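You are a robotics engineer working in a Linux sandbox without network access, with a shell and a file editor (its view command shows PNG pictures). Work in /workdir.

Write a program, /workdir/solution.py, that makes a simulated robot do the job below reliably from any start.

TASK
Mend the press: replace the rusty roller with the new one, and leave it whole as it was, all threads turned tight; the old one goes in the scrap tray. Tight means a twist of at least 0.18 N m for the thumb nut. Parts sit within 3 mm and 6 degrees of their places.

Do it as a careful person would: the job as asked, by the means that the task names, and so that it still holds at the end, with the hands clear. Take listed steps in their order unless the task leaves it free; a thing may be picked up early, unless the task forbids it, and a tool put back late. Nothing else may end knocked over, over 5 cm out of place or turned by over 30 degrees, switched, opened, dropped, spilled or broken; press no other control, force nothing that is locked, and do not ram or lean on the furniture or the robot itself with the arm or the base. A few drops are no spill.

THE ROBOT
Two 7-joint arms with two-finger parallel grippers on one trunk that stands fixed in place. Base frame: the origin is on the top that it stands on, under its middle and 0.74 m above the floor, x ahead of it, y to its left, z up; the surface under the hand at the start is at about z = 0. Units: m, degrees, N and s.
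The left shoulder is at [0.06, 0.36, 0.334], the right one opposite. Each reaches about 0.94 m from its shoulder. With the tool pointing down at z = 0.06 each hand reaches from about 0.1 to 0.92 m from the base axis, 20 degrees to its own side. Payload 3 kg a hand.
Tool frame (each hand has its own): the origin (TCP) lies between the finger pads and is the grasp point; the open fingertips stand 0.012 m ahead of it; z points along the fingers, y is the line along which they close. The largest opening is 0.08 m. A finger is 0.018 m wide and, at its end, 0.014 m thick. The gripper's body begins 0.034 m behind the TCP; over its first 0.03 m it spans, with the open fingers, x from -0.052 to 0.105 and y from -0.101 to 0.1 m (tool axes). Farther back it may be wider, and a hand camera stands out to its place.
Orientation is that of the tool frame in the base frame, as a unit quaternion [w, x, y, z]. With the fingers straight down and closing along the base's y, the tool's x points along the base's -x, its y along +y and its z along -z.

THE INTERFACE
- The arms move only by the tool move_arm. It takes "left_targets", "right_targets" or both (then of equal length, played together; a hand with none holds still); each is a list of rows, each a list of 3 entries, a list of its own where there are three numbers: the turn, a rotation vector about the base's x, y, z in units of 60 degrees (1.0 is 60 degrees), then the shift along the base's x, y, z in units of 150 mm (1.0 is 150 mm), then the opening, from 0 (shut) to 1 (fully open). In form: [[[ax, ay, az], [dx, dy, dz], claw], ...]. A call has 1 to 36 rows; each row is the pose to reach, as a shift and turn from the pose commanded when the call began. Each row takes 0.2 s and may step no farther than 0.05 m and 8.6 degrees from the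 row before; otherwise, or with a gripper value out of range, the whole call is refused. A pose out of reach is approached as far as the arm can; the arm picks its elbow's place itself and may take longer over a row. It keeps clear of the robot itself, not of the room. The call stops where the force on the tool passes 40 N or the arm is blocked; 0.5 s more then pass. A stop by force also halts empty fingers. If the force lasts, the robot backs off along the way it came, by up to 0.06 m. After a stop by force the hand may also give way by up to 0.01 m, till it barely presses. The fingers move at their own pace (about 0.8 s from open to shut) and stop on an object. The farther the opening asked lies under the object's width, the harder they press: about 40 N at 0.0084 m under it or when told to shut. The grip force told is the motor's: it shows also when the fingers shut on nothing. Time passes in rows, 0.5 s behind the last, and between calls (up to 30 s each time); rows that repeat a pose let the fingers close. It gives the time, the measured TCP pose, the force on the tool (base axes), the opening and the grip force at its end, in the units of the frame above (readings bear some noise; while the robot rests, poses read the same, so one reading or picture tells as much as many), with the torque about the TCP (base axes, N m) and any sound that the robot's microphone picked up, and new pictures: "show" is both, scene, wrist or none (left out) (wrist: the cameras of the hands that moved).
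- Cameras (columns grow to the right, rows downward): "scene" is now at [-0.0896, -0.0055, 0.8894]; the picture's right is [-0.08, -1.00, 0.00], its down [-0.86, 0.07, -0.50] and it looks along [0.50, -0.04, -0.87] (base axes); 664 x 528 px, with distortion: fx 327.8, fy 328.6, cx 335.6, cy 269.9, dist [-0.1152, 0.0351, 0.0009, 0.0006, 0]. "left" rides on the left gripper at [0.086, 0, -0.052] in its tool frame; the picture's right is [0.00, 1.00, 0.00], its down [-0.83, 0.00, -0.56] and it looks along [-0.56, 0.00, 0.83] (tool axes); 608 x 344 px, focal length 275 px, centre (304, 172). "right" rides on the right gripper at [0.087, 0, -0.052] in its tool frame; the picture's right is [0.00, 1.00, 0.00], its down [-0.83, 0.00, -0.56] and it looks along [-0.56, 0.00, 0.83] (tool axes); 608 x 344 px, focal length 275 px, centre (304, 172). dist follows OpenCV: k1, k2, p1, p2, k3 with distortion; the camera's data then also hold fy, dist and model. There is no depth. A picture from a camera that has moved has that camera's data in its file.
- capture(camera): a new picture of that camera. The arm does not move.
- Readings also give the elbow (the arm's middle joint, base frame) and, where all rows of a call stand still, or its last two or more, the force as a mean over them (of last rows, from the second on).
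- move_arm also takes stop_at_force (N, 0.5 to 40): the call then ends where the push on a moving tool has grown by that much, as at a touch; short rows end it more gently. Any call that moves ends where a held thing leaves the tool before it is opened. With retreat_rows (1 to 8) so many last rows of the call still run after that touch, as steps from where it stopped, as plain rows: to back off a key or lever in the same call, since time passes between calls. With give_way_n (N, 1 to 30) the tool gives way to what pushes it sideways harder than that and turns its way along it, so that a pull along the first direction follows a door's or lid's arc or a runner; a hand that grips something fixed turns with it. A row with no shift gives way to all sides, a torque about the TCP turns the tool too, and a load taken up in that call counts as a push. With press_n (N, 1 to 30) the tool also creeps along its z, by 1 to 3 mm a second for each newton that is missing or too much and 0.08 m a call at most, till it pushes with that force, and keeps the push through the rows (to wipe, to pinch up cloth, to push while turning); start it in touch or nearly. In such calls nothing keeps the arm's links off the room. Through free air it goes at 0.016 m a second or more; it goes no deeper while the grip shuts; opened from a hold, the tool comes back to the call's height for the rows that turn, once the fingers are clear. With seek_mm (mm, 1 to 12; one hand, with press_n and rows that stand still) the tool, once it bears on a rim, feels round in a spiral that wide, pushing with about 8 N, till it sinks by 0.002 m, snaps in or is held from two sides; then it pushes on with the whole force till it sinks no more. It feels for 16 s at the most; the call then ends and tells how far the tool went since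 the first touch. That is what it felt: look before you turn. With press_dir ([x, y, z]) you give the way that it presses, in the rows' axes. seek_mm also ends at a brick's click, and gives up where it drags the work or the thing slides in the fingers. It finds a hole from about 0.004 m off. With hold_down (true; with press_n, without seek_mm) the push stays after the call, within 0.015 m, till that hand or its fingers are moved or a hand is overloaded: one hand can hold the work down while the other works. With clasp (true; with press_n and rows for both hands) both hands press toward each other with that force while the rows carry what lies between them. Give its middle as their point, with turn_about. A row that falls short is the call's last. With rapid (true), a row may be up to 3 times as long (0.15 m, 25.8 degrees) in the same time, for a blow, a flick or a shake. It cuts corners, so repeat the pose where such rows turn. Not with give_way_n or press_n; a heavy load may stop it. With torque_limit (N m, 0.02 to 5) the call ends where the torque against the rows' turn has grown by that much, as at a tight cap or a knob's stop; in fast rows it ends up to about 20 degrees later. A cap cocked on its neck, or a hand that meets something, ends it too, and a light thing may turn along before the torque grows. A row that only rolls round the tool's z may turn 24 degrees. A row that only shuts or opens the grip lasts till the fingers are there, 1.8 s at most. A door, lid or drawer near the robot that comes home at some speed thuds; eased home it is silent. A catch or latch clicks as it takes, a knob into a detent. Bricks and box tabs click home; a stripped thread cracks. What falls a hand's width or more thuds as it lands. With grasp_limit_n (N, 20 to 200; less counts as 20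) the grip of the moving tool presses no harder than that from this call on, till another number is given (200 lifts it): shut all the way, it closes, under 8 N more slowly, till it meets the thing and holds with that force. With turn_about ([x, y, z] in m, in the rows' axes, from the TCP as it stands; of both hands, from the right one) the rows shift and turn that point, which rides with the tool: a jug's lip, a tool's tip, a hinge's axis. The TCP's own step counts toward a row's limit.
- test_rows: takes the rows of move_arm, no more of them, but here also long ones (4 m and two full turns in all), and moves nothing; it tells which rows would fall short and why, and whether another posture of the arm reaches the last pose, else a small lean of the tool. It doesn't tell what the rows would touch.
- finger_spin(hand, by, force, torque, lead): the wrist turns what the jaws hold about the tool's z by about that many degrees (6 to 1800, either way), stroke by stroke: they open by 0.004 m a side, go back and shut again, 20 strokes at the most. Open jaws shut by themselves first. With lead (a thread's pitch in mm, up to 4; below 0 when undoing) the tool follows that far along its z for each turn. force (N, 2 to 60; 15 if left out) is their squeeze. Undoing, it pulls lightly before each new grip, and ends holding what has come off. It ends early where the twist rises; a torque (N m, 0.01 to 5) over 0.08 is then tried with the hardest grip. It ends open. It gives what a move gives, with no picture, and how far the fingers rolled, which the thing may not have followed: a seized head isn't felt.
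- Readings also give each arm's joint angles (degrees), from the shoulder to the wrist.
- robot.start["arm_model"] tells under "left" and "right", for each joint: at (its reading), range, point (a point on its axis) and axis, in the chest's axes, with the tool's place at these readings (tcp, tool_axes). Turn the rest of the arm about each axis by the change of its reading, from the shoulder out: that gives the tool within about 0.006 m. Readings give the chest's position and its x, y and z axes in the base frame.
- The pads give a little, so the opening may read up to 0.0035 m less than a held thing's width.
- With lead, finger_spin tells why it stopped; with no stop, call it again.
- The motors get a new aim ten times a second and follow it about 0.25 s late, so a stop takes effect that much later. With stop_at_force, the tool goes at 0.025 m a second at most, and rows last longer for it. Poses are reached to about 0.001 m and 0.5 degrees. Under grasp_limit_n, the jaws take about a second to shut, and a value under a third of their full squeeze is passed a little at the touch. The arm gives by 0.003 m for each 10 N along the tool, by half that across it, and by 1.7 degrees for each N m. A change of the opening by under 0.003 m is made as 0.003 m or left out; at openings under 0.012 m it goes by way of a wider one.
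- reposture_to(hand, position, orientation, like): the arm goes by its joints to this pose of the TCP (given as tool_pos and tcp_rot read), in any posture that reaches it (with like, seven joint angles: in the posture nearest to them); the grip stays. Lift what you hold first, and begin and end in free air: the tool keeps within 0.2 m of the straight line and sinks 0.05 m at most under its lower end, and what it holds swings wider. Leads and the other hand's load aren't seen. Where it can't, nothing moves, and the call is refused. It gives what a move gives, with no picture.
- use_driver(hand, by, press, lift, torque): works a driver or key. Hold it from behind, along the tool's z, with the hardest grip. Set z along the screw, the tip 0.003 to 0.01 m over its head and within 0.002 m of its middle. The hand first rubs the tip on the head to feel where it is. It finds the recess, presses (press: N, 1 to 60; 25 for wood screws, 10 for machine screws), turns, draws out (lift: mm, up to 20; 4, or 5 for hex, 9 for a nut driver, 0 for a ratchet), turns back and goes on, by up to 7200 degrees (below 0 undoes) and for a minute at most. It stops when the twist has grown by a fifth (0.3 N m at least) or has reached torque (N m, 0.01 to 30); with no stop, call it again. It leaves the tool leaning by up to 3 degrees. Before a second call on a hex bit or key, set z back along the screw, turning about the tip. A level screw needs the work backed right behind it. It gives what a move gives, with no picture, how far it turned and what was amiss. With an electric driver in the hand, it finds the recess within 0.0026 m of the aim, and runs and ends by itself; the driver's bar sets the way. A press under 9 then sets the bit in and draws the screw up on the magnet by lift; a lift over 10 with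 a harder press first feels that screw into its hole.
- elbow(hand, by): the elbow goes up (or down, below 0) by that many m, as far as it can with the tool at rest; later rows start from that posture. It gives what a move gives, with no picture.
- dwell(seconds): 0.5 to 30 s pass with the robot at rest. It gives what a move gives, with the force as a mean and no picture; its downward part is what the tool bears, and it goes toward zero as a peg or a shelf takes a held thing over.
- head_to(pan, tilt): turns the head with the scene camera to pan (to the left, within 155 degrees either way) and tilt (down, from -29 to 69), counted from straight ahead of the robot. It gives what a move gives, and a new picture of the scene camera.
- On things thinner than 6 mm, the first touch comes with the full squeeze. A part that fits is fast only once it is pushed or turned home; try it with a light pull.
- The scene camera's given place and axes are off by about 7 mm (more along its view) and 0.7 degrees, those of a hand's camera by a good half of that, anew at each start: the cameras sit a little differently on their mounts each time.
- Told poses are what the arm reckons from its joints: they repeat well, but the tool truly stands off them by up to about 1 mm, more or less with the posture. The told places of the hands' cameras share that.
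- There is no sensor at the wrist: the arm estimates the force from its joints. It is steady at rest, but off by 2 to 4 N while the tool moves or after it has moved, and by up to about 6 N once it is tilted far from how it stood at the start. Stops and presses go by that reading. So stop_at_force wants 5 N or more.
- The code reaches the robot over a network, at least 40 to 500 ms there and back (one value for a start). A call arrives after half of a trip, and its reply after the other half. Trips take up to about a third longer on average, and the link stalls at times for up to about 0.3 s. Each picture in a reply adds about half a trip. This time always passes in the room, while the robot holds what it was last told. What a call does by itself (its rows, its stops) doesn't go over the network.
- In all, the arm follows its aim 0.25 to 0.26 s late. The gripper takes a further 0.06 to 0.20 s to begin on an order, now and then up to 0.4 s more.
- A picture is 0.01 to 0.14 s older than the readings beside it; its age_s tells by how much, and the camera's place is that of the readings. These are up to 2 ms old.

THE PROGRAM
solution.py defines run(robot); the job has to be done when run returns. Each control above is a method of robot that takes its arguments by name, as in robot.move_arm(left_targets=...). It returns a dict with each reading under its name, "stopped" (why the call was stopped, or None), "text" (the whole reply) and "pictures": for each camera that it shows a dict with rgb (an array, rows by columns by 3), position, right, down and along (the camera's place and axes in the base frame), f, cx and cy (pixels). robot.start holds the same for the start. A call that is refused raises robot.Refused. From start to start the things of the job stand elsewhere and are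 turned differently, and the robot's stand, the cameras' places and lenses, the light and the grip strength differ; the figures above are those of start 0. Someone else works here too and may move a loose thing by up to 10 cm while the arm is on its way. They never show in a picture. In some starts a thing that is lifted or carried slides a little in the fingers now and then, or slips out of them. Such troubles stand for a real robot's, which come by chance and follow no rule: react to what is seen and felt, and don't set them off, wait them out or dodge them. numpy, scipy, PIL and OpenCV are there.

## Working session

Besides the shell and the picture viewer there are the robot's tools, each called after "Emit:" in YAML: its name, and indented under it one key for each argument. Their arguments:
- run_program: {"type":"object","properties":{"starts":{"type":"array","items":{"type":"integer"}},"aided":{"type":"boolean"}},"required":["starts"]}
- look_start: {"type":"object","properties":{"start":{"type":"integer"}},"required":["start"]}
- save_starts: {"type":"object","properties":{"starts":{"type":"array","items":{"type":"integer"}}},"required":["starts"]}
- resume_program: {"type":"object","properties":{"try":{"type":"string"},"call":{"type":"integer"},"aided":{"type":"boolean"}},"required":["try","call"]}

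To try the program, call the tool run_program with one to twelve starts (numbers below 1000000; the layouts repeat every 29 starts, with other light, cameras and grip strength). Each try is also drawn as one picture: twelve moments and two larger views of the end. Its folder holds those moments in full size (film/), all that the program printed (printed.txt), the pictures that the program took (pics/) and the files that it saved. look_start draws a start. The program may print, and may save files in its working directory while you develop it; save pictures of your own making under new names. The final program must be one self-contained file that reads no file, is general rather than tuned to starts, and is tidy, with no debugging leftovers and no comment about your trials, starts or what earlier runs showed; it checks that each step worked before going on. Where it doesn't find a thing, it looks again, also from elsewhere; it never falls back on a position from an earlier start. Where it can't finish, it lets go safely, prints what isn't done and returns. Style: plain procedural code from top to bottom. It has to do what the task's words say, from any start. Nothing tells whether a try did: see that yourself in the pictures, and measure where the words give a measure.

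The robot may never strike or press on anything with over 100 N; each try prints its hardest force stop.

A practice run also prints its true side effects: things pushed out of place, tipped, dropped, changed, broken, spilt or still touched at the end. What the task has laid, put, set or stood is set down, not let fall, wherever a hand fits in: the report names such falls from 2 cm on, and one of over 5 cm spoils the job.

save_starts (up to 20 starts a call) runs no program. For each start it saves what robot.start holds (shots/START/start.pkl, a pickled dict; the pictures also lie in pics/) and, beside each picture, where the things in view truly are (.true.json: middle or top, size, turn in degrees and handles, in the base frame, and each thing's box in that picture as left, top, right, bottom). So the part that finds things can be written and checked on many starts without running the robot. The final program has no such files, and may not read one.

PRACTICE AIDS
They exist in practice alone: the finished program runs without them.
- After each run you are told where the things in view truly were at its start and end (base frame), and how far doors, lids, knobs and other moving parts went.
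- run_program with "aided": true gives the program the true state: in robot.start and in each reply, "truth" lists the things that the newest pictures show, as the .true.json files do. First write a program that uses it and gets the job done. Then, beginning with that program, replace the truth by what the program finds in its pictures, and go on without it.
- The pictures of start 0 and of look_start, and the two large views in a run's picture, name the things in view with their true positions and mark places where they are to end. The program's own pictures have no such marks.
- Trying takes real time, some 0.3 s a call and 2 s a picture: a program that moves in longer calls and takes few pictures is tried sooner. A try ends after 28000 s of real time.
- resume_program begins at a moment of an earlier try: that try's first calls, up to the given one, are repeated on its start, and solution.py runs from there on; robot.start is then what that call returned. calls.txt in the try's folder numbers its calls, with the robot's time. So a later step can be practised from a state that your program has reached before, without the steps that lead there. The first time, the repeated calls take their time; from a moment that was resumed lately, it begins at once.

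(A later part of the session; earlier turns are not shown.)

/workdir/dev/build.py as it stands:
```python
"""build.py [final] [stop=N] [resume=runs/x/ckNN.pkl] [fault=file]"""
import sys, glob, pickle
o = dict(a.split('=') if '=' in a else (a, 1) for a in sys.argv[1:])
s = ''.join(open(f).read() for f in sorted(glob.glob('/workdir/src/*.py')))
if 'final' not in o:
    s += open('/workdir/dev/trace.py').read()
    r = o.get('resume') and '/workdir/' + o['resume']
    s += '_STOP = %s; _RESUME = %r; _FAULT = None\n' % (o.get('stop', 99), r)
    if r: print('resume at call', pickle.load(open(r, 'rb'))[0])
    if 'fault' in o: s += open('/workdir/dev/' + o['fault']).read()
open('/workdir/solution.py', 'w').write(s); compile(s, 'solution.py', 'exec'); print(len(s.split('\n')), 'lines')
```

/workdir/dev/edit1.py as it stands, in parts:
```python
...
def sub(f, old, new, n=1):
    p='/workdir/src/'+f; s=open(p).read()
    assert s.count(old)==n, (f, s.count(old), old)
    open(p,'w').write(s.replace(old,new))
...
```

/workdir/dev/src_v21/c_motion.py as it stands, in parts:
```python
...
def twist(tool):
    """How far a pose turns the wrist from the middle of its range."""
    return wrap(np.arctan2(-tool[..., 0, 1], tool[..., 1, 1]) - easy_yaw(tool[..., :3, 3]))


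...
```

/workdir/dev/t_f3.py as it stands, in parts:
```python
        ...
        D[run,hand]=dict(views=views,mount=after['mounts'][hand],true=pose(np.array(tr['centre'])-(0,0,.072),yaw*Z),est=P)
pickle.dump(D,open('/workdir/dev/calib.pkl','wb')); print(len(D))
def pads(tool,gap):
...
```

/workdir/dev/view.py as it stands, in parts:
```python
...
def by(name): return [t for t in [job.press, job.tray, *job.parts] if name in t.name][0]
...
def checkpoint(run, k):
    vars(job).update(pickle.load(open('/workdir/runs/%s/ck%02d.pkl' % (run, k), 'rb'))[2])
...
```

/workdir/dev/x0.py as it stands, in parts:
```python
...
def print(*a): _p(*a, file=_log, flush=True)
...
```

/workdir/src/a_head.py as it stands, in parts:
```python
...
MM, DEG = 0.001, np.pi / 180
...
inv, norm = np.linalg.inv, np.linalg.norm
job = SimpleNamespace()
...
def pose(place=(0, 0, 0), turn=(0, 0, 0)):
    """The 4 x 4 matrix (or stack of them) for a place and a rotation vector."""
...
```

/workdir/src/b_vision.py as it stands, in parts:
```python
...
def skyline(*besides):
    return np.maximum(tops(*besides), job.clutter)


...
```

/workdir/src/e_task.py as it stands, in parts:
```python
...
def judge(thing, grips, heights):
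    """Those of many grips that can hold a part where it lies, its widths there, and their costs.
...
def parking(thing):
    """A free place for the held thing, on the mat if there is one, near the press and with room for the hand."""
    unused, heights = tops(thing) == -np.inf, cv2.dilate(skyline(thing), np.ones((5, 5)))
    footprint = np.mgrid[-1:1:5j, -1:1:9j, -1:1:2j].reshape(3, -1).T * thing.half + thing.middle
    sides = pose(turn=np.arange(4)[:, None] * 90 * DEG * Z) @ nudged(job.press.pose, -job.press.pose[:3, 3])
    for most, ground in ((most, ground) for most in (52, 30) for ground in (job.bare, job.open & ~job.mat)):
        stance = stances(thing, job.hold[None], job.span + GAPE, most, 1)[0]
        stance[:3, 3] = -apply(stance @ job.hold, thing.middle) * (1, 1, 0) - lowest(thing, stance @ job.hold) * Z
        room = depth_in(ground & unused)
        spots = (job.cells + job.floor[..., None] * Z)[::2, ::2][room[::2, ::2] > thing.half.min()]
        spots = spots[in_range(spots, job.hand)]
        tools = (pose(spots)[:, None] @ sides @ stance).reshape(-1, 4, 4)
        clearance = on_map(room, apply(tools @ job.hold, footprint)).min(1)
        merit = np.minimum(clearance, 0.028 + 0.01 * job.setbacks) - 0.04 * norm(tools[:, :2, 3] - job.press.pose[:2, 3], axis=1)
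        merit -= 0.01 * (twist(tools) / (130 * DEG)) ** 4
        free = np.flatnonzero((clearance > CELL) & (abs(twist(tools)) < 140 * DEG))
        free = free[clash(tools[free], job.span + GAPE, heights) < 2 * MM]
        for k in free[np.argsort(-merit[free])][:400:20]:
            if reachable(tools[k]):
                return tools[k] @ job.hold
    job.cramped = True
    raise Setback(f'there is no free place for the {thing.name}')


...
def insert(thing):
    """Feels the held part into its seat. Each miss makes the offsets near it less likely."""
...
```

```bash
cd /workdir && cat dev/trace.py dev/drop.py dev/view.py dev/edit1.py; ls runs | tail -15; nproc; free -g
```

```text
# ================================================================ DEV ONLY
import pickle as _pickle, time as _time, traceback as _tb, os as _os
_log = open('log.txt', 'w'); _states = open('states.pkl', 'wb'); _D = SimpleNamespace(depth=0, n=0, truth=None, looks=0, t0=_time.time(), step=-1)
def L(*a): print(f"{job.reply['time']:7.1f} #{_D.n:<4d}" + '  ' * _D.depth, *a, file=_log, flush=True)
def fmt(T):
    if T is None: return 'None'
    return '[%.1f %.1f %.1f|' % tuple(T[:3, 3] * 1000) + '%.1f %.1f %.1f]' % tuple(Rotation.from_matrix(T[:3, :3]).as_euler('ZYX', degrees=True))
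_N = {'cover': 'top cover', 'plate': 'top plate', 'nut': 'thumb nut', 'block': 'bearing block', 'tray': 'scrap tray', 'press': 'die press frame'}
def err(t):
    if not _D.truth or t.pose is None: return ''
    name = _N.get(t.name.split()[-1], t.name); mine = apply(t.pose, Z * .072) if t is job.press else centre(t)
    c = [x for x in _D.truth if x['name'] == name and 'centre' in x]
    if not c: return 'T?'
    x = min(c, key=lambda x: norm(x['centre'] - mine))
    return 'err(%.1f %.1f %.1f) yaw%.0f tilt%.0f/%.0f' % (*((mine - x['centre']) * 1000), x['yaw'], x.get('tilt', 0), np.degrees(np.arccos(np.clip(t.pose[2, 2], -1, 1))))
class _Robot:
    def __init__(s, r): s.r, s.Refused, s.start = r, r.Refused, r.start
    def __getattr__(s, name):
        def f(**kw):
            _D.n += 1
            out = (name == 'move_arm' and _FAULT and _FAULT(s.r, kw)) or getattr(s.r, name)(**kw)
            if name == 'reposture_to': L('reposture', job.reply[job.hand + '_joint angles'], out[job.hand + '_joint angles'], out['stopped'])
            if kw.get('show') and 'pictures' in out:
                _D.truth = out.get('truth'); _D.looks += 1; job.reply = out
                _pickle.dump(dict(v2=1, n=_D.n, hand=job.hand, tool=measured(), gap=reading('finger_gap'), mounts=dict(job.mounts), truth=_D.truth, held=job.held and job.held.name,
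                                  hold=getattr(job, 'hold', None), things={t.name: (t.pose, t.seated) for t in [job.press, job.tray, *job.parts]}), _states); _states.flush()
            elif name == 'test_rows':
                if 'short' in out['text']: L('test:', out['text'][:200])
            elif name == 'finger_spin': L('spin', kw['by'], out['stopped'], out[job.hand + '_tool_pos'], out[job.hand + '_joint angles'], [l for l in out['text'].split('\n') if 'rolled' in l])
            elif 'short' in out['text'] or (out['stopped'] and 'as much as' not in out['stopped']):
                L('!!', name, out['stopped'], [l[:200] for l in out['text'].split('\n') if 'short' in l], out[job.hand + '_joint angles'])
            if 'heard' in out.get('text', '') or 'sound' in out.get('text', ''): L('SOUND', [l for l in out['text'].split('\n') if 'heard' in l or 'sound' in l])
            return out
        return f
def _wrap(name, after=None, head=False):
    f = globals()[name]
    def g(*a, **k):
        if head: L(name, *[x.name if hasattr(x, 'solids') else getattr(x, '__name__', '') for x in a])
        _D.depth += head
        try: r = f(*a, **k)
        except (Setback, GiveUp) as e:
            if not hasattr(e, 'told'): L('XX', type(e).__name__, e); e.told = 1
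            raise
        except Exception as e:
            if not hasattr(e, 'told'): print(_tb.format_exc()); e.told = 1
            raise
        finally: _D.depth -= head
        if after: after(r, *a, **k)
        return r
    globals()[name] = g
_q = []
_wrap('settle', lambda r, *a: _q.append(r))
def _qs(n=4):
    s = ' '.join('%.2f' % x for x in _q[:n]); _q.clear(); return s
_wrap('place_camera', lambda r, v: L('pads', _qs(8)))
_wrap('look', lambda r: _q.clear())
_wrap('calibrate', lambda r, p: L('->', bool(r), job.hand, fmt(job.press.pose), err(job.press), 'mount', fmt(job.mounts[job.hand]), r and ['%.2f' % agreement([v], job.press) for v in r]), True)
_wrap('still_there', lambda r, t, v: L('there', t.name, r, fmt(t.pose), err(t), _qs()))
_wrap('check_hold', lambda r, v, **k: L('hold', fmt(job.hold), err(job.held), _qs()))
_wrap('find', lambda r, t: L('->', fmt(t.pose), err(t)), True)
_wrap('check_grip'); _wrap('miss'); _wrap('insert'); _wrap('take'); _wrap('put_on'); _wrap('move')
_wrap('sink', lambda r, t, l: L('sink %.1f' % (r * 1000), fmt(t.pose), reading('wrist_force')))
_wrap('best_hold', lambda r, t, p: L('grip', fmt(inv(r[0])), r[1], 'tool', fmt(p @ inv(r[0]))))
_wrap('parking', lambda r, t: L('parking', fmt(r)))
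_wrap('set_jaws', lambda r, o: L('jaws', reading('finger_gap'), fmt(measured()), reading('wrist_force'), reading('joint angles')))
_wrap('survey', lambda r: L('tray', fmt(job.tray.pose), err(job.tray), 'new', fmt(job.new.pose), err(job.new)), True)
_search = search
def search(views, thing, guesses, slack, tries=5):
    r = _search(views, thing, guesses, slack, tries)
    if tries > 5: L('search', thing.name, len(views), '%.2f' % r, fmt(thing.pose), err(thing))
    return r
_set_seated = set_seated
def set_seated(t, s):
    if s: L('seated', t.name, fmt(inv(job.press.pose @ t.seat) @ t.pose), err(t), _qs())
    _set_seated(t, s)
_insist = insist
def insist(step, thing):
    _D.step += 1
    _pickle.dump((_D.n, _D.step, {k: v for k, v in vars(job).items() if k not in ('robot', 'reply')}), open('ck%02d.pkl' % _D.step, 'wb'))
    L('=====', _D.step, step.__name__, thing.name, 'real %.0f' % (_time.time() - _D.t0))
    if _D.step >= _STOP: raise GiveUp('dev stop')
    _insist(step, thing)
_run = run
_wrap('insist'); _wrap('let_go')
def run(robot):
    global set_up, survey, steps, rest
    robot = _Robot(robot)
    if _RESUME:
        _D.n, k, state = _pickle.load(open(_RESUME, 'rb')); _D.step = k - 1
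        def set_up(robot): vars(job).update(state); job.robot, job.reply = robot, robot.start
        _steps, _rest, _take = steps, rest, take_hand
        def steps(): return _steps()[k:]
        def rest(): pass
        def survey():
            globals()['rest'] = _rest; vars(job).update(state)
    try: _run(robot)
    except Exception: print(_tb.format_exc())
    L('END real %.0f looks %d' % (_time.time() - _D.t0, _D.looks))
_frng = np.random.default_rng(int(_time.time() * 1e3 + _os.getpid()) % 2**31); _F = SimpleNamespace(held=None, left=None)
def _FAULT(robot, kw):
    key = job.hand + '_targets'
    if job.held is not _F.held:
        _F.held = job.held
        _F.left = int(_frng.uniform(3, 45)) if job.held and job.setbacks == 0 and _frng.random() < _P else None
    if _F.left is None or not job.held: return None
    rows = kw[key]
    if len(rows) <= _F.left: _F.left -= len(rows); return None
    k = max(0, _F.left - 1); _F.left = None
    rows = [[a, b, c if i < k else min(1, (job.span + .012) / .08)] for i, (a, b, c) in enumerate(rows[:k + 3])]
    robot.move_arm(**{**kw, key: rows}); _D.n += 1
    out = robot.move_arm(**{key: [[[0, 0, 0], [0, 0, 0], 0]] * 4})
    out['stopped'] = 'injected: the held thing left the tool'; L('*** injected', job.held.name, out[job.hand + '_tool_pos'])
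    return out
_P = 0.5
"""offline: load(run, call) gives the view and restores the state at that picture"""
import pickle, glob, json, sys
for f in sorted(glob.glob('/workdir/src/*.py')): exec(open(f).read())
from PIL import Image
job.random = np.random.default_rng(0); make_things(); blank_map()
def states(run):
    f = open('/workdir/runs/%s/states.pkl' % run, 'rb'); out = {}
    while True:
        try: s = pickle.load(f)
        except EOFError: return out
        out[s['n']] = s
def by(name): return [t for t in [job.press, job.tray, *job.parts] if name in t.name][0]
def load(run, n):
    S = states(run); s = S[n]
    files = sorted((f[:-4] for f in glob.glob('/workdir/runs/%s/pics/*.png' % run) if 'scene' not in f), key=lambda f: int(f.split('/')[-1].split('_')[0]))
    eye = apply(s['tool'], np.array([.0865, 0, -.052])); k = list(S).index(n); files = [f for f in files if not f.split('/')[-1].startswith('000')]
    f = min((f for f in files[max(0, k - 1):k + 4]), key=lambda f: norm(json.load(open(f + '.json'))['position'] - eye) + 1e-3 * abs(files.index(f) - k))
    p = json.load(open(f + '.json')); p['rgb'] = np.array(Image.open(f + '.png').convert('RGB'))
    job.mounts, job.hand, job.hold = s['mounts'], s['hand'], s['hold']; job.held = s['held'] and by(s['held'])
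    for t in [job.press, job.tray, *job.parts]: t.pose, t.seated = s['things'][t.name]
    vars(job.press).update(vars(press_model()), pose=job.press.pose)
    if 'v2' not in s:
        told = pose(p['position']); told[:3, :3] = np.array([p['right'], p['down'], p['along']]).T
        job.mounts = {h: inv(s['tool']) @ told @ m for h, m in s['mounts'].items()}; p['told'] = told
    v = make_view(p, s['tool'], [fingers(s['tool'], s['gap'])] + ([shape(job.held.solids, job.held.pose)] if job.held else [])); v.rgb, v.truth, v.tool, v.n = p['rgb'], s['truth'], s['tool'], n
    return v
def checkpoint(run, k):
    vars(job).update(pickle.load(open('/workdir/runs/%s/ck%02d.pkl' % (run, k), 'rb'))[2])
def fmt(T): return '[%.1f %.1f %.1f|' % tuple(T[:3, 3] * 1000) + '%.1f %.1f %.1f]' % tuple(Rotation.from_matrix(T[:3, :3]).as_euler('ZYX', degrees=True))
def draw(v, things=None, sc=1, crop=False):
    im = cv2.resize(v.rgb, None, fx=sc, fy=sc, interpolation=cv2.INTER_CUBIC); P = []
    for t in known() if things is None else things:
        e = find_edges(v, t, 3)
        if e is None: continue
        P.append(e.pixels)
        for u, w, o in zip(e.pixels, e.weight, e.offset):
            c = tuple(((u + .5) * sc - .5).round().astype(int)); cv2.circle(im, c, int(sc > 1), (0, 255, 0) if w > .3 and abs(o) < 1 else (255, 0, 255), -1)
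    if crop and P:
        uv = np.vstack(P); a = np.maximum(uv.min(0) - 15, 0).astype(int); b = (uv.max(0) + 15).astype(int)
        im = np.ascontiguousarray(im[a[1] * sc:b[1] * sc, a[0] * sc:b[0] * sc])
    cv2.putText(im, str(v.n), (3, 14), 0, .5, (255, 255, 0)); return im
def sheet(ims, out='/workdir/v/m.png', width=1850):
    rows = []; cur = []; x = 0
    for a in ims:
        if x + a.shape[1] > width and cur: rows.append(cur); cur = []; x = 0
        cur.append(a); x += a.shape[1] + 4
    rows.append(cur)
    W = np.zeros((sum(max(a.shape[0] for a in r) + 4 for r in rows), max(sum(a.shape[1] + 4 for a in r) for r in rows), 3), np.uint8); y = 0
    for r in rows:
        x = 0
        for a in r: W[y:y + a.shape[0], x:x + a.shape[1]] = a; x += a.shape[1] + 4
        y += max(a.shape[0] for a in r) + 4
    Image.fromarray(W).save(out)
def mapimg():
    h = np.clip(skyline() / 0.27 * 255, 0, 255).astype(np.uint8); im = np.dstack([h, h, h]); im[job.bare] = (0, 0, 120); im[job.open & ~job.bare, 1] += 60
    return np.ascontiguousarray(im[::-1, ::-1])
if __name__ == '__main__':
    run = sys.argv[1]; ns = [int(a) for a in sys.argv[2:]] or list(states(run))
    sheet([draw(load(run, n)) for n in ns])
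import re
def sub(f, old, new, n=1):
    p='/workdir/src/'+f; s=open(p).read()
    assert s.count(old)==n, (f, s.count(old), old)
    open(p,'w').write(s.replace(old,new))
A,B,C,D,E='a_head.py','b_vision.py','c_motion.py','d_look.py','e_task.py'
if __name__=='__main__':
  sub(A,"MOUNT = np.array([5 * MM] * 3 + [0.6 * DEG] * 3)\n","SHIFTED = np.array([5 * MM] * 3 + [0] * 3)\n")
  sub(A,"""    job.press, job.tray = press_model(), model('scrap tray', tray)
""","""    job.press, job.tray = press_model(), model('scrap tray', tray)
    straight = (abs(job.tray.creases[0][:, :2]) < job.tray.half[:2] - 9 * MM).any(1)
    job.tray.creases = [column[straight] for column in job.tray.creases]
""")
  sub(A,'''def hand_points(gap):''','''def pads_model():
    """The rubber pads on the wide open fingers, with their sharp outer edges."""
    pads = model('pads', [box(BLACK, x, (42 * s, y * s), (-5.3, 9.9))
                          for x, y in (((-8.75, 8.75), 48.75), ((7, 8.75), 49.65)) for s in (-1, 1)])
    points, along = creases(pads.solids, 0.7 * MM)
    outer = abs(points[:, 1]) > 43 * MM
    pads.creases = points[outer], along[outer]
    return pads


def hand_points(gap):''')
  s=open('/workdir/src/'+B).read()
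  a,b=s.index('def make_view'),s.index('def project')
  s=s[:a]+'''def make_view(picture, tool, near):
    """A picture of the hand's camera, with the tool's pose and the shapes that ride with the hand."""
    image = cv2.GaussianBlur(picture['rgb'].astype(np.float32), (0, 0), 0.7)
    return SimpleNamespace(picture=picture, image=image, colours=colour_maps(image), tool=tool, near=near,
                           hand=job.hand, f=picture['f'], centre=np.array([picture['cx'], picture['cy']]) - 0.5,
                           size=np.array(image.shape[1::-1]))


def camera(view):
    return view.tool @ job.mounts[view.hand]


def others_in(view, thing=None):
    """All that is known to be in a picture besides a thing."""
    return known(thing, job.held) + [other for other in view.near if not thing or other.solids is not thing.solids]


'''+s[b:]
  open('/workdir/src/'+B,'w').write(s)
  sub(B,'''def unhidden(view, points, others):
    eye = camera(view)[:3, 3]
    return project(view, points)[2] & (cast(others + [view.fingers], eye, points - eye, 0.3 * MM)[0] > 1)''',
  '''def unhidden(view, points, scene):
    eye = camera(view)[:3, 3]
    return project(view, points)[2] & (cast(scene, eye, points - eye, 0.3 * MM)[0] > 1)''')
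  sub(B,"    scene = known(thing) + [thing]\n","    scene = others_in(view, thing) + [thing]\n")
  sub(B,"cast(scene + [view.fingers], *sight","cast(scene, *sight")
  sub(B,"unhidden(view, points, known(thing) + [thing])","unhidden(view, points, others_in(view, thing) + [thing])")
  sub(B,"cast(known(thing) + [view.fingers], *sight","cast(others_in(view, thing), *sight")
  sub(B,"unhidden(view, points, known())","unhidden(view, points, others_in(view))")
  s=open('/workdir/src/'+B).read()
  a,b=s.index('def fit('),s.index('def agreement')
  s=s[:a]+'''def fit(views, thing, slack, axes=np.eye(3), mount_slack=0.0, reaches=(4, 3, 2)):
    """Moves a thing, and with mount_slack turns the camera about the tool centre, till the edges agree.

    slack tells by how much each of three shifts and three turns, in the given axes, may be off.
    """
    slack, total = np.r_[slack, [mount_slack] * 3], np.zeros(9)
    for reach in reaches:
        rows, offsets, weights = [np.zeros((0, 9))], [[]], [[]]
        for view in views:
            eye, edges = camera(view), find_edges(view, thing, reach)
            if edges is not None:
                local = apply(inv(eye), edges.points)
                pull = np.c_[edges.across, -(edges.across * local[:, :2]).sum(1) / local[:, 2]] * view.f / local[:, 2:]
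                push = pull @ eye[:3, :3].T
                rows.append(slack * np.c_[push @ axes, np.cross(edges.points - thing.pose[:3, 3], push) @ axes,
                                          np.cross(view.tool[:3, 3] - edges.points, push) @ view.tool[:3, :3]])
                offsets.append(edges.offset), weights.append(edges.weight)
        rows, offsets, weights = np.vstack(rows), np.concatenate(offsets), np.concatenate(weights)
        step = np.zeros(9)
        for width in np.geomspace(reach, reach / 4, 8):
            weighted = rows.T * weights / (1 + ((offsets - rows @ step) / width) ** 2)
            step = np.linalg.solve(weighted @ rows + np.eye(9), weighted @ offsets - total)
        total += step
        shift, turn, swivel = (step * slack).reshape(3, 3)
        thing.pose = nudged(thing.pose, axes @ shift, axes @ turn)
        job.mounts[job.hand] = pose(turn=swivel) @ job.mounts[job.hand]


'''+s[b:]
  a,b=s.index('def search('),s.index('def scatter')
  s=s[:a]+'''def search(views, thing, guesses, slack, tries=5):
    """Refines a thing's pose and the most telling of many guessed ones. Leaves the best and gives its agreement."""
    proofs = [evidence(view, thing) for view in views]
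    scores, found = rate(thing, guesses, views, proofs, 90), []
    if thing.pose is not None:
        found.append((settle(views, thing, slack), 1.15, thing.pose))
    for _ in range(tries):
        first = thing.pose = guesses[scores.argmax()]
        for scale in (1.5, 1, 0.5):
            near = scatter(thing.pose, FLAT * scale, 150)
            thing.pose = near[rate(thing, near, views, proofs, 400).argmax()]
        found.append((settle(views, thing, slack), 1, thing.pose))
        alike = np.einsum('nij,ij->n', guesses[:, :3, :3], first[:3, :3]) > 2.7
        scores[alike & (norm(guesses[:, :3, 3] - first[:3, 3], axis=1) < thing.radius / 2)] = -np.inf
    qualities, favour, poses = map(np.array, zip(*found))
    best = np.argmax(qualities * favour * np.maximum(rate(thing, poses, views, proofs, 400), 1e-6))
    thing.pose = poses[best]
    return qualities[best]


'''+s[b:]
  a,b=s.index('def map_table('),s.index('def tops')
  s=s[:a]+'''def round_press(region):
    """The piece of a region that hangs together with the press's place."""
    _, labels = cv2.connectedComponents(np.uint8(region))
    return labels == on_map(labels, centre(job.press))


def map_table(views):
    """Notes where the pictures show bare mat or table.

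    Whatever covers the rest may be steep and tall, and beyond the table's far edge there may be a wall.
    """
    ground = job.press.pose[2, 3]
    points = job.cells.reshape(-1, 3) + ground * Z
    for view in views:
        seen = np.flatnonzero(unhidden(view, points, others_in(view)))
        column, row = project(view, points[seen])[0].round().astype(int).T
        job.bare.flat[seen] = view.colours[row, column, BLACK] > 0.7
        job.open.flat[seen] |= view.colours[row, column, WOOD] > 0.6
    taken = tops(job.held) > -np.inf
    if not job.mat.any():
        patch = cv2.findNonZero(np.uint8(round_press(depth_in(job.bare | taken) > 2 * CELL)))
        corners = np.int32(cv2.boxPoints(cv2.minAreaRect(patch)).round())
        job.mat = depth_in(cv2.fillConvexPoly(np.ones(taken.shape, np.uint8), corners, 0)) <= 2 * CELL
        job.floor = np.where(job.mat, ground, ground - MAT)
    job.bare &= job.mat
    table = round_press(depth_in(~(job.mat | job.open | taken)) <= CELL)
    job.open &= table
    job.clutter = job.floor + np.minimum(2 * depth_in(~table), 0.26)
    job.clutter[job.cells[..., 0] > np.percentile(job.cells[table][:, 0], 99) - 0.01] = 2


'''+s[b:]
  open('/workdir/src/'+B,'w').write(s)
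  sub(B,"fit(views, [thing], slack, axes)","fit(views, thing, slack, axes)")
  # motion
  sub(C,"""    level = max(start[2, 3], goal[2, 3], 0 if job.held else 0.22)
""","""    path = np.array(part_way(start, course(goal), np.linspace(0, 1, 9)))
    level = max(start[2, 3], goal[2, 3], 0 if job.held else 0.22,
                max(path[:, 2, 3] + clash(path, job.opening, job.clutter)) + hang(goal))
""")
  sub(C,"""    return 'fall short' not in job.robot""","""    return level < 0.7 and 'fall short' not in job.robot""")
  # looking
  sub(D,"""    picture = job.robot.capture(camera=job.hand)['pictures'][job.hand]
    return make_view(picture, job.hand, measured(), reading('finger_gap'))
""","""    move([job.tool], show='wrist')
    held = [shape(job.held.solids, job.held.pose)] if job.held else []
    return make_view(job.reply['pictures'][job.hand], measured(), [fingers(measured(), reading('finger_gap')), *held])
""")
  s=open('/workdir/src/'+D).read()
  a,b=s.index('def calibrate('),s.index('def find_press')
  s=s[:a]+'''def place_camera(views):
    """Measures the camera's place on the hand by the finger pads, which stay sharp where pictures are blended."""
    blend = {**views[0].picture, 'rgb': np.mean([view.picture['rgb'] for view in views], 0)}
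    view, pads = make_view(blend, views[0].tool, []), pads_model()
    pads.pose = view.tool
    quality = max(settle([view], pads, SHIFTED * scale) for scale in (1, 0.3))
    job.mounts[job.hand] = inv(pads.pose) @ camera(view)
    return quality


def calibrate(place):
    """Finds the press near a place, and how the hand's camera sits. Gives the pictures if that worked."""
    press, former, mount = job.press, job.press.pose, job.mounts[job.hand]
    views = look_at(place * (1, 1, 0) + (press.middle[2] + 0.06) * Z,
                    [(-90, 0, 0.2), (0, -20, 0.22), (0, 30, 0.26), (90, 0, 0.2)])
    press.pose = None
    if len(views) > 2 and place_camera(views) > 0.4:
        search(views, press, lying(press, place, 0.07, 15000), FLAT)
        for reaches in ((10, 7, 5), (4, 3, 2, 2)):
            fit(views, press, FLAT + (0, 0, MM, 0, 0, 0), mount_slack=0.6 * DEG, reaches=reaches)
        if min(agreement([view], press) for view in views) > 0.4:
            return views
    press.pose, job.mounts[job.hand] = former, mount
    return None


'''+s[b:]
  a,b=s.index('def use_hand_for('),s.index('def check_on')
  s=s[:a]+'''def use_hand_for(*places):
    """Changes to the hand that reaches the places best, or else to the favoured one. Tells if it changed."""
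    hand = max(SIDES, key=lambda hand: ([in_range(place, hand) for place in places], hand == job.favoured))
    if hand == job.hand:
        return False
    rest()
    take_hand(hand)
    return True


def measure(thing, slack):
    """Looks closely and from three sides at a thing that has been spotted. Gives its agreement."""
    views = look_at(centre(thing), [(side, 5, 0.15 + thing.radius) for side in (-90, 0, 90)])
    guesses = lying(thing, centre(thing), 0.02 + thing.radius / 2, 20000, askew=0.4 * thing.lost)
    search(views, thing, np.vstack([guesses, scatter(thing.pose, slack, 300)]), slack, tries=12)
    fit(views, thing, slack)
    quality = agreement(views, thing)
    if quality > 0.42:
        map_table(views)
    return quality


def find(thing):
    """Looks for a thing where it was last, then all over the table."""
    last = job.press.pose if thing.pose is None else thing.pose
    slack, thing.lost = (FREE, True) if hasattr(thing, 'seat') else (FLAT, False)
    around = [(0, -0.2), (0, 0.2), (-0.15, 0), (0.15, 0), (0.1, -0.45), (0, 0.45), (0.25, -0.25)]
    places = [last[:3, 3]] * 2 + [apply(job.press.pose, np.array([u, v, 0])) for u, v in around] + [last[:3, 3]]
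    best, found, before = 0.42, None, thing.pose
    for k, place in enumerate(places, job.setbacks):
        place = place * (1, 1, 0) + 0.04 * Z
        try:
            views = look_at(place, [((60, -60, 0)[k % 3], 20, 0.34 - 0.04 * (k % 2))])
            map_table(views)
            guesses = [lying(thing, place, reach, 30000, askew=0.2 * thing.lost) for reach in (0.1, 0.27)]
            if hasattr(thing, 'seat'):
                guesses.append(pose(np.linspace(0, thing.rim, 8)[:, None] * Z) @ job.press.pose @ thing.seat)
            if search(views, thing, np.vstack(guesses), slack, tries=8) > 0.2:
                quality = measure(thing, slack)
                if quality > best:
                    best, found = quality, thing.pose
        except NoView:
            pass
        finally:
            thing.pose = before
        if best > 0.55:
            break
    if found is None:
        raise Setback(f'the {thing.name} is nowhere to be seen')
    thing.pose, thing.lost = nearest(thing, found, last), False


def still_there(thing, view):
    """Brings a resting thing's pose up to date, and tells whether it lay where it was thought to lie."""
    before = thing.pose
    quality = search([view], thing, scatter(before, np.array([0.05, 0.05, 0, 0, 0, 15 * DEG]), 5000), FLAT, tries=3)
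    if quality > 0.4 and apart(thing, before, thing.pose) < 8 * MM:
        thing.pose = nearest(thing, thing.pose, before)
        return True
    thing.pose = before
    find(thing)
    return False


'''+s[b:]
  open('/workdir/src/'+D,'w').write(s)
  # task
  sub(E,"""    job.cramped = True
    raise Setback(f'the hand cannot get at""","""    job.cramped, job.favoured = True, 'left' if job.hand == 'right' else 'right'
    raise Setback(f'the hand cannot get at""")
  sub(E,"""        before, height = height, thing.pose[2, 3] - level
        if height > 2.5 * MM:
            check_hold(look(), ignore=2 * MM)
            height = thing.pose[2, 3] - level
""","""        check_hold(look(), ignore=2 * MM)
        before, height = height, thing.pose[2, 3] - level
""")
  sub(E,"""    for job.setbacks in range(9):
""","""    job.favoured = 'right'
    for job.setbacks in range(9):
""")
  sub(E,"""    job.mounts = {hand: np.eye(4) for hand in SIDES}
    job.arms, job.cramped, job.setbacks = robot.start['arm_model'], False, 0
""","""    job.arms, job.cramped, job.setbacks, job.mounts = robot.start['arm_model'], False, 0, {}
    for job.hand in SIDES:
        picture = robot.start['pictures'][job.hand]
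        told = pose(picture['position'])
        told[:3, :3] = np.array([picture['right'], picture['down'], picture['along']]).T
        job.mounts[job.hand] = inv(measured()) @ told
""")
019_start36
019_start37
020_start34
021_start15
021_start33
021_start34
021_start38
021_start39
021_start40
021_start41
021_start42
021_start43
021_start44
021_start45
021_start6
2
               total        used        free      shared  buff/cache   available
Mem:               3           0           3           0           0           3
Swap:              0           0           0
```

```bash
cd /workdir && python3 dev/build.py && awk 'length>120{print FILENAME": "FNR": "length}' src/*.py
```

```text
1579 lines
src/e_task.py: 203: 129
```

```bash
cd /workdir && cat > /tmp/e.py <<'EOF'
import sys; sys.path.insert(0,'/workdir/dev')
from edit1 import *
sub(E,"""        merit = np.minimum(clearance, 0.028 + 0.01 * job.setbacks) - 0.04 * norm(tools[:, :2, 3] - job.press.pose[:2, 3], axis=1)
        merit -= 0.01 * (twist(tools) / (130 * DEG)) ** 4
""","""        merit = np.minimum(clearance, 0.028 + 0.01 * job.setbacks) - 0.01 * (twist(tools) / (130 * DEG)) ** 4
        merit -= 0.04 * norm(tools[:, :2, 3] - job.press.pose[:2, 3], axis=1)
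""")
EOF
python3 /tmp/e.py
cat > /tmp/t.py <<'EOF'
import sys; sys.path.insert(0,'/workdir/dev')
from view import *
import scipy, time; print(scipy.__version__)
checkpoint('021_start41', 10)
t=by('left bearing'); h=skyline(t)
try: print([a.shape for a in judge(t, np.zeros((0,4,4)), h)])
except Exception as e:
    import traceback; traceback.print_exc()
EOF
python3 /tmp/t.py
```

```text
1.16.1
[(0, 4, 4), (0,), (0,)]
```

```bash
cd /workdir && python3 dev/build.py
```

```text
1579 lines
```

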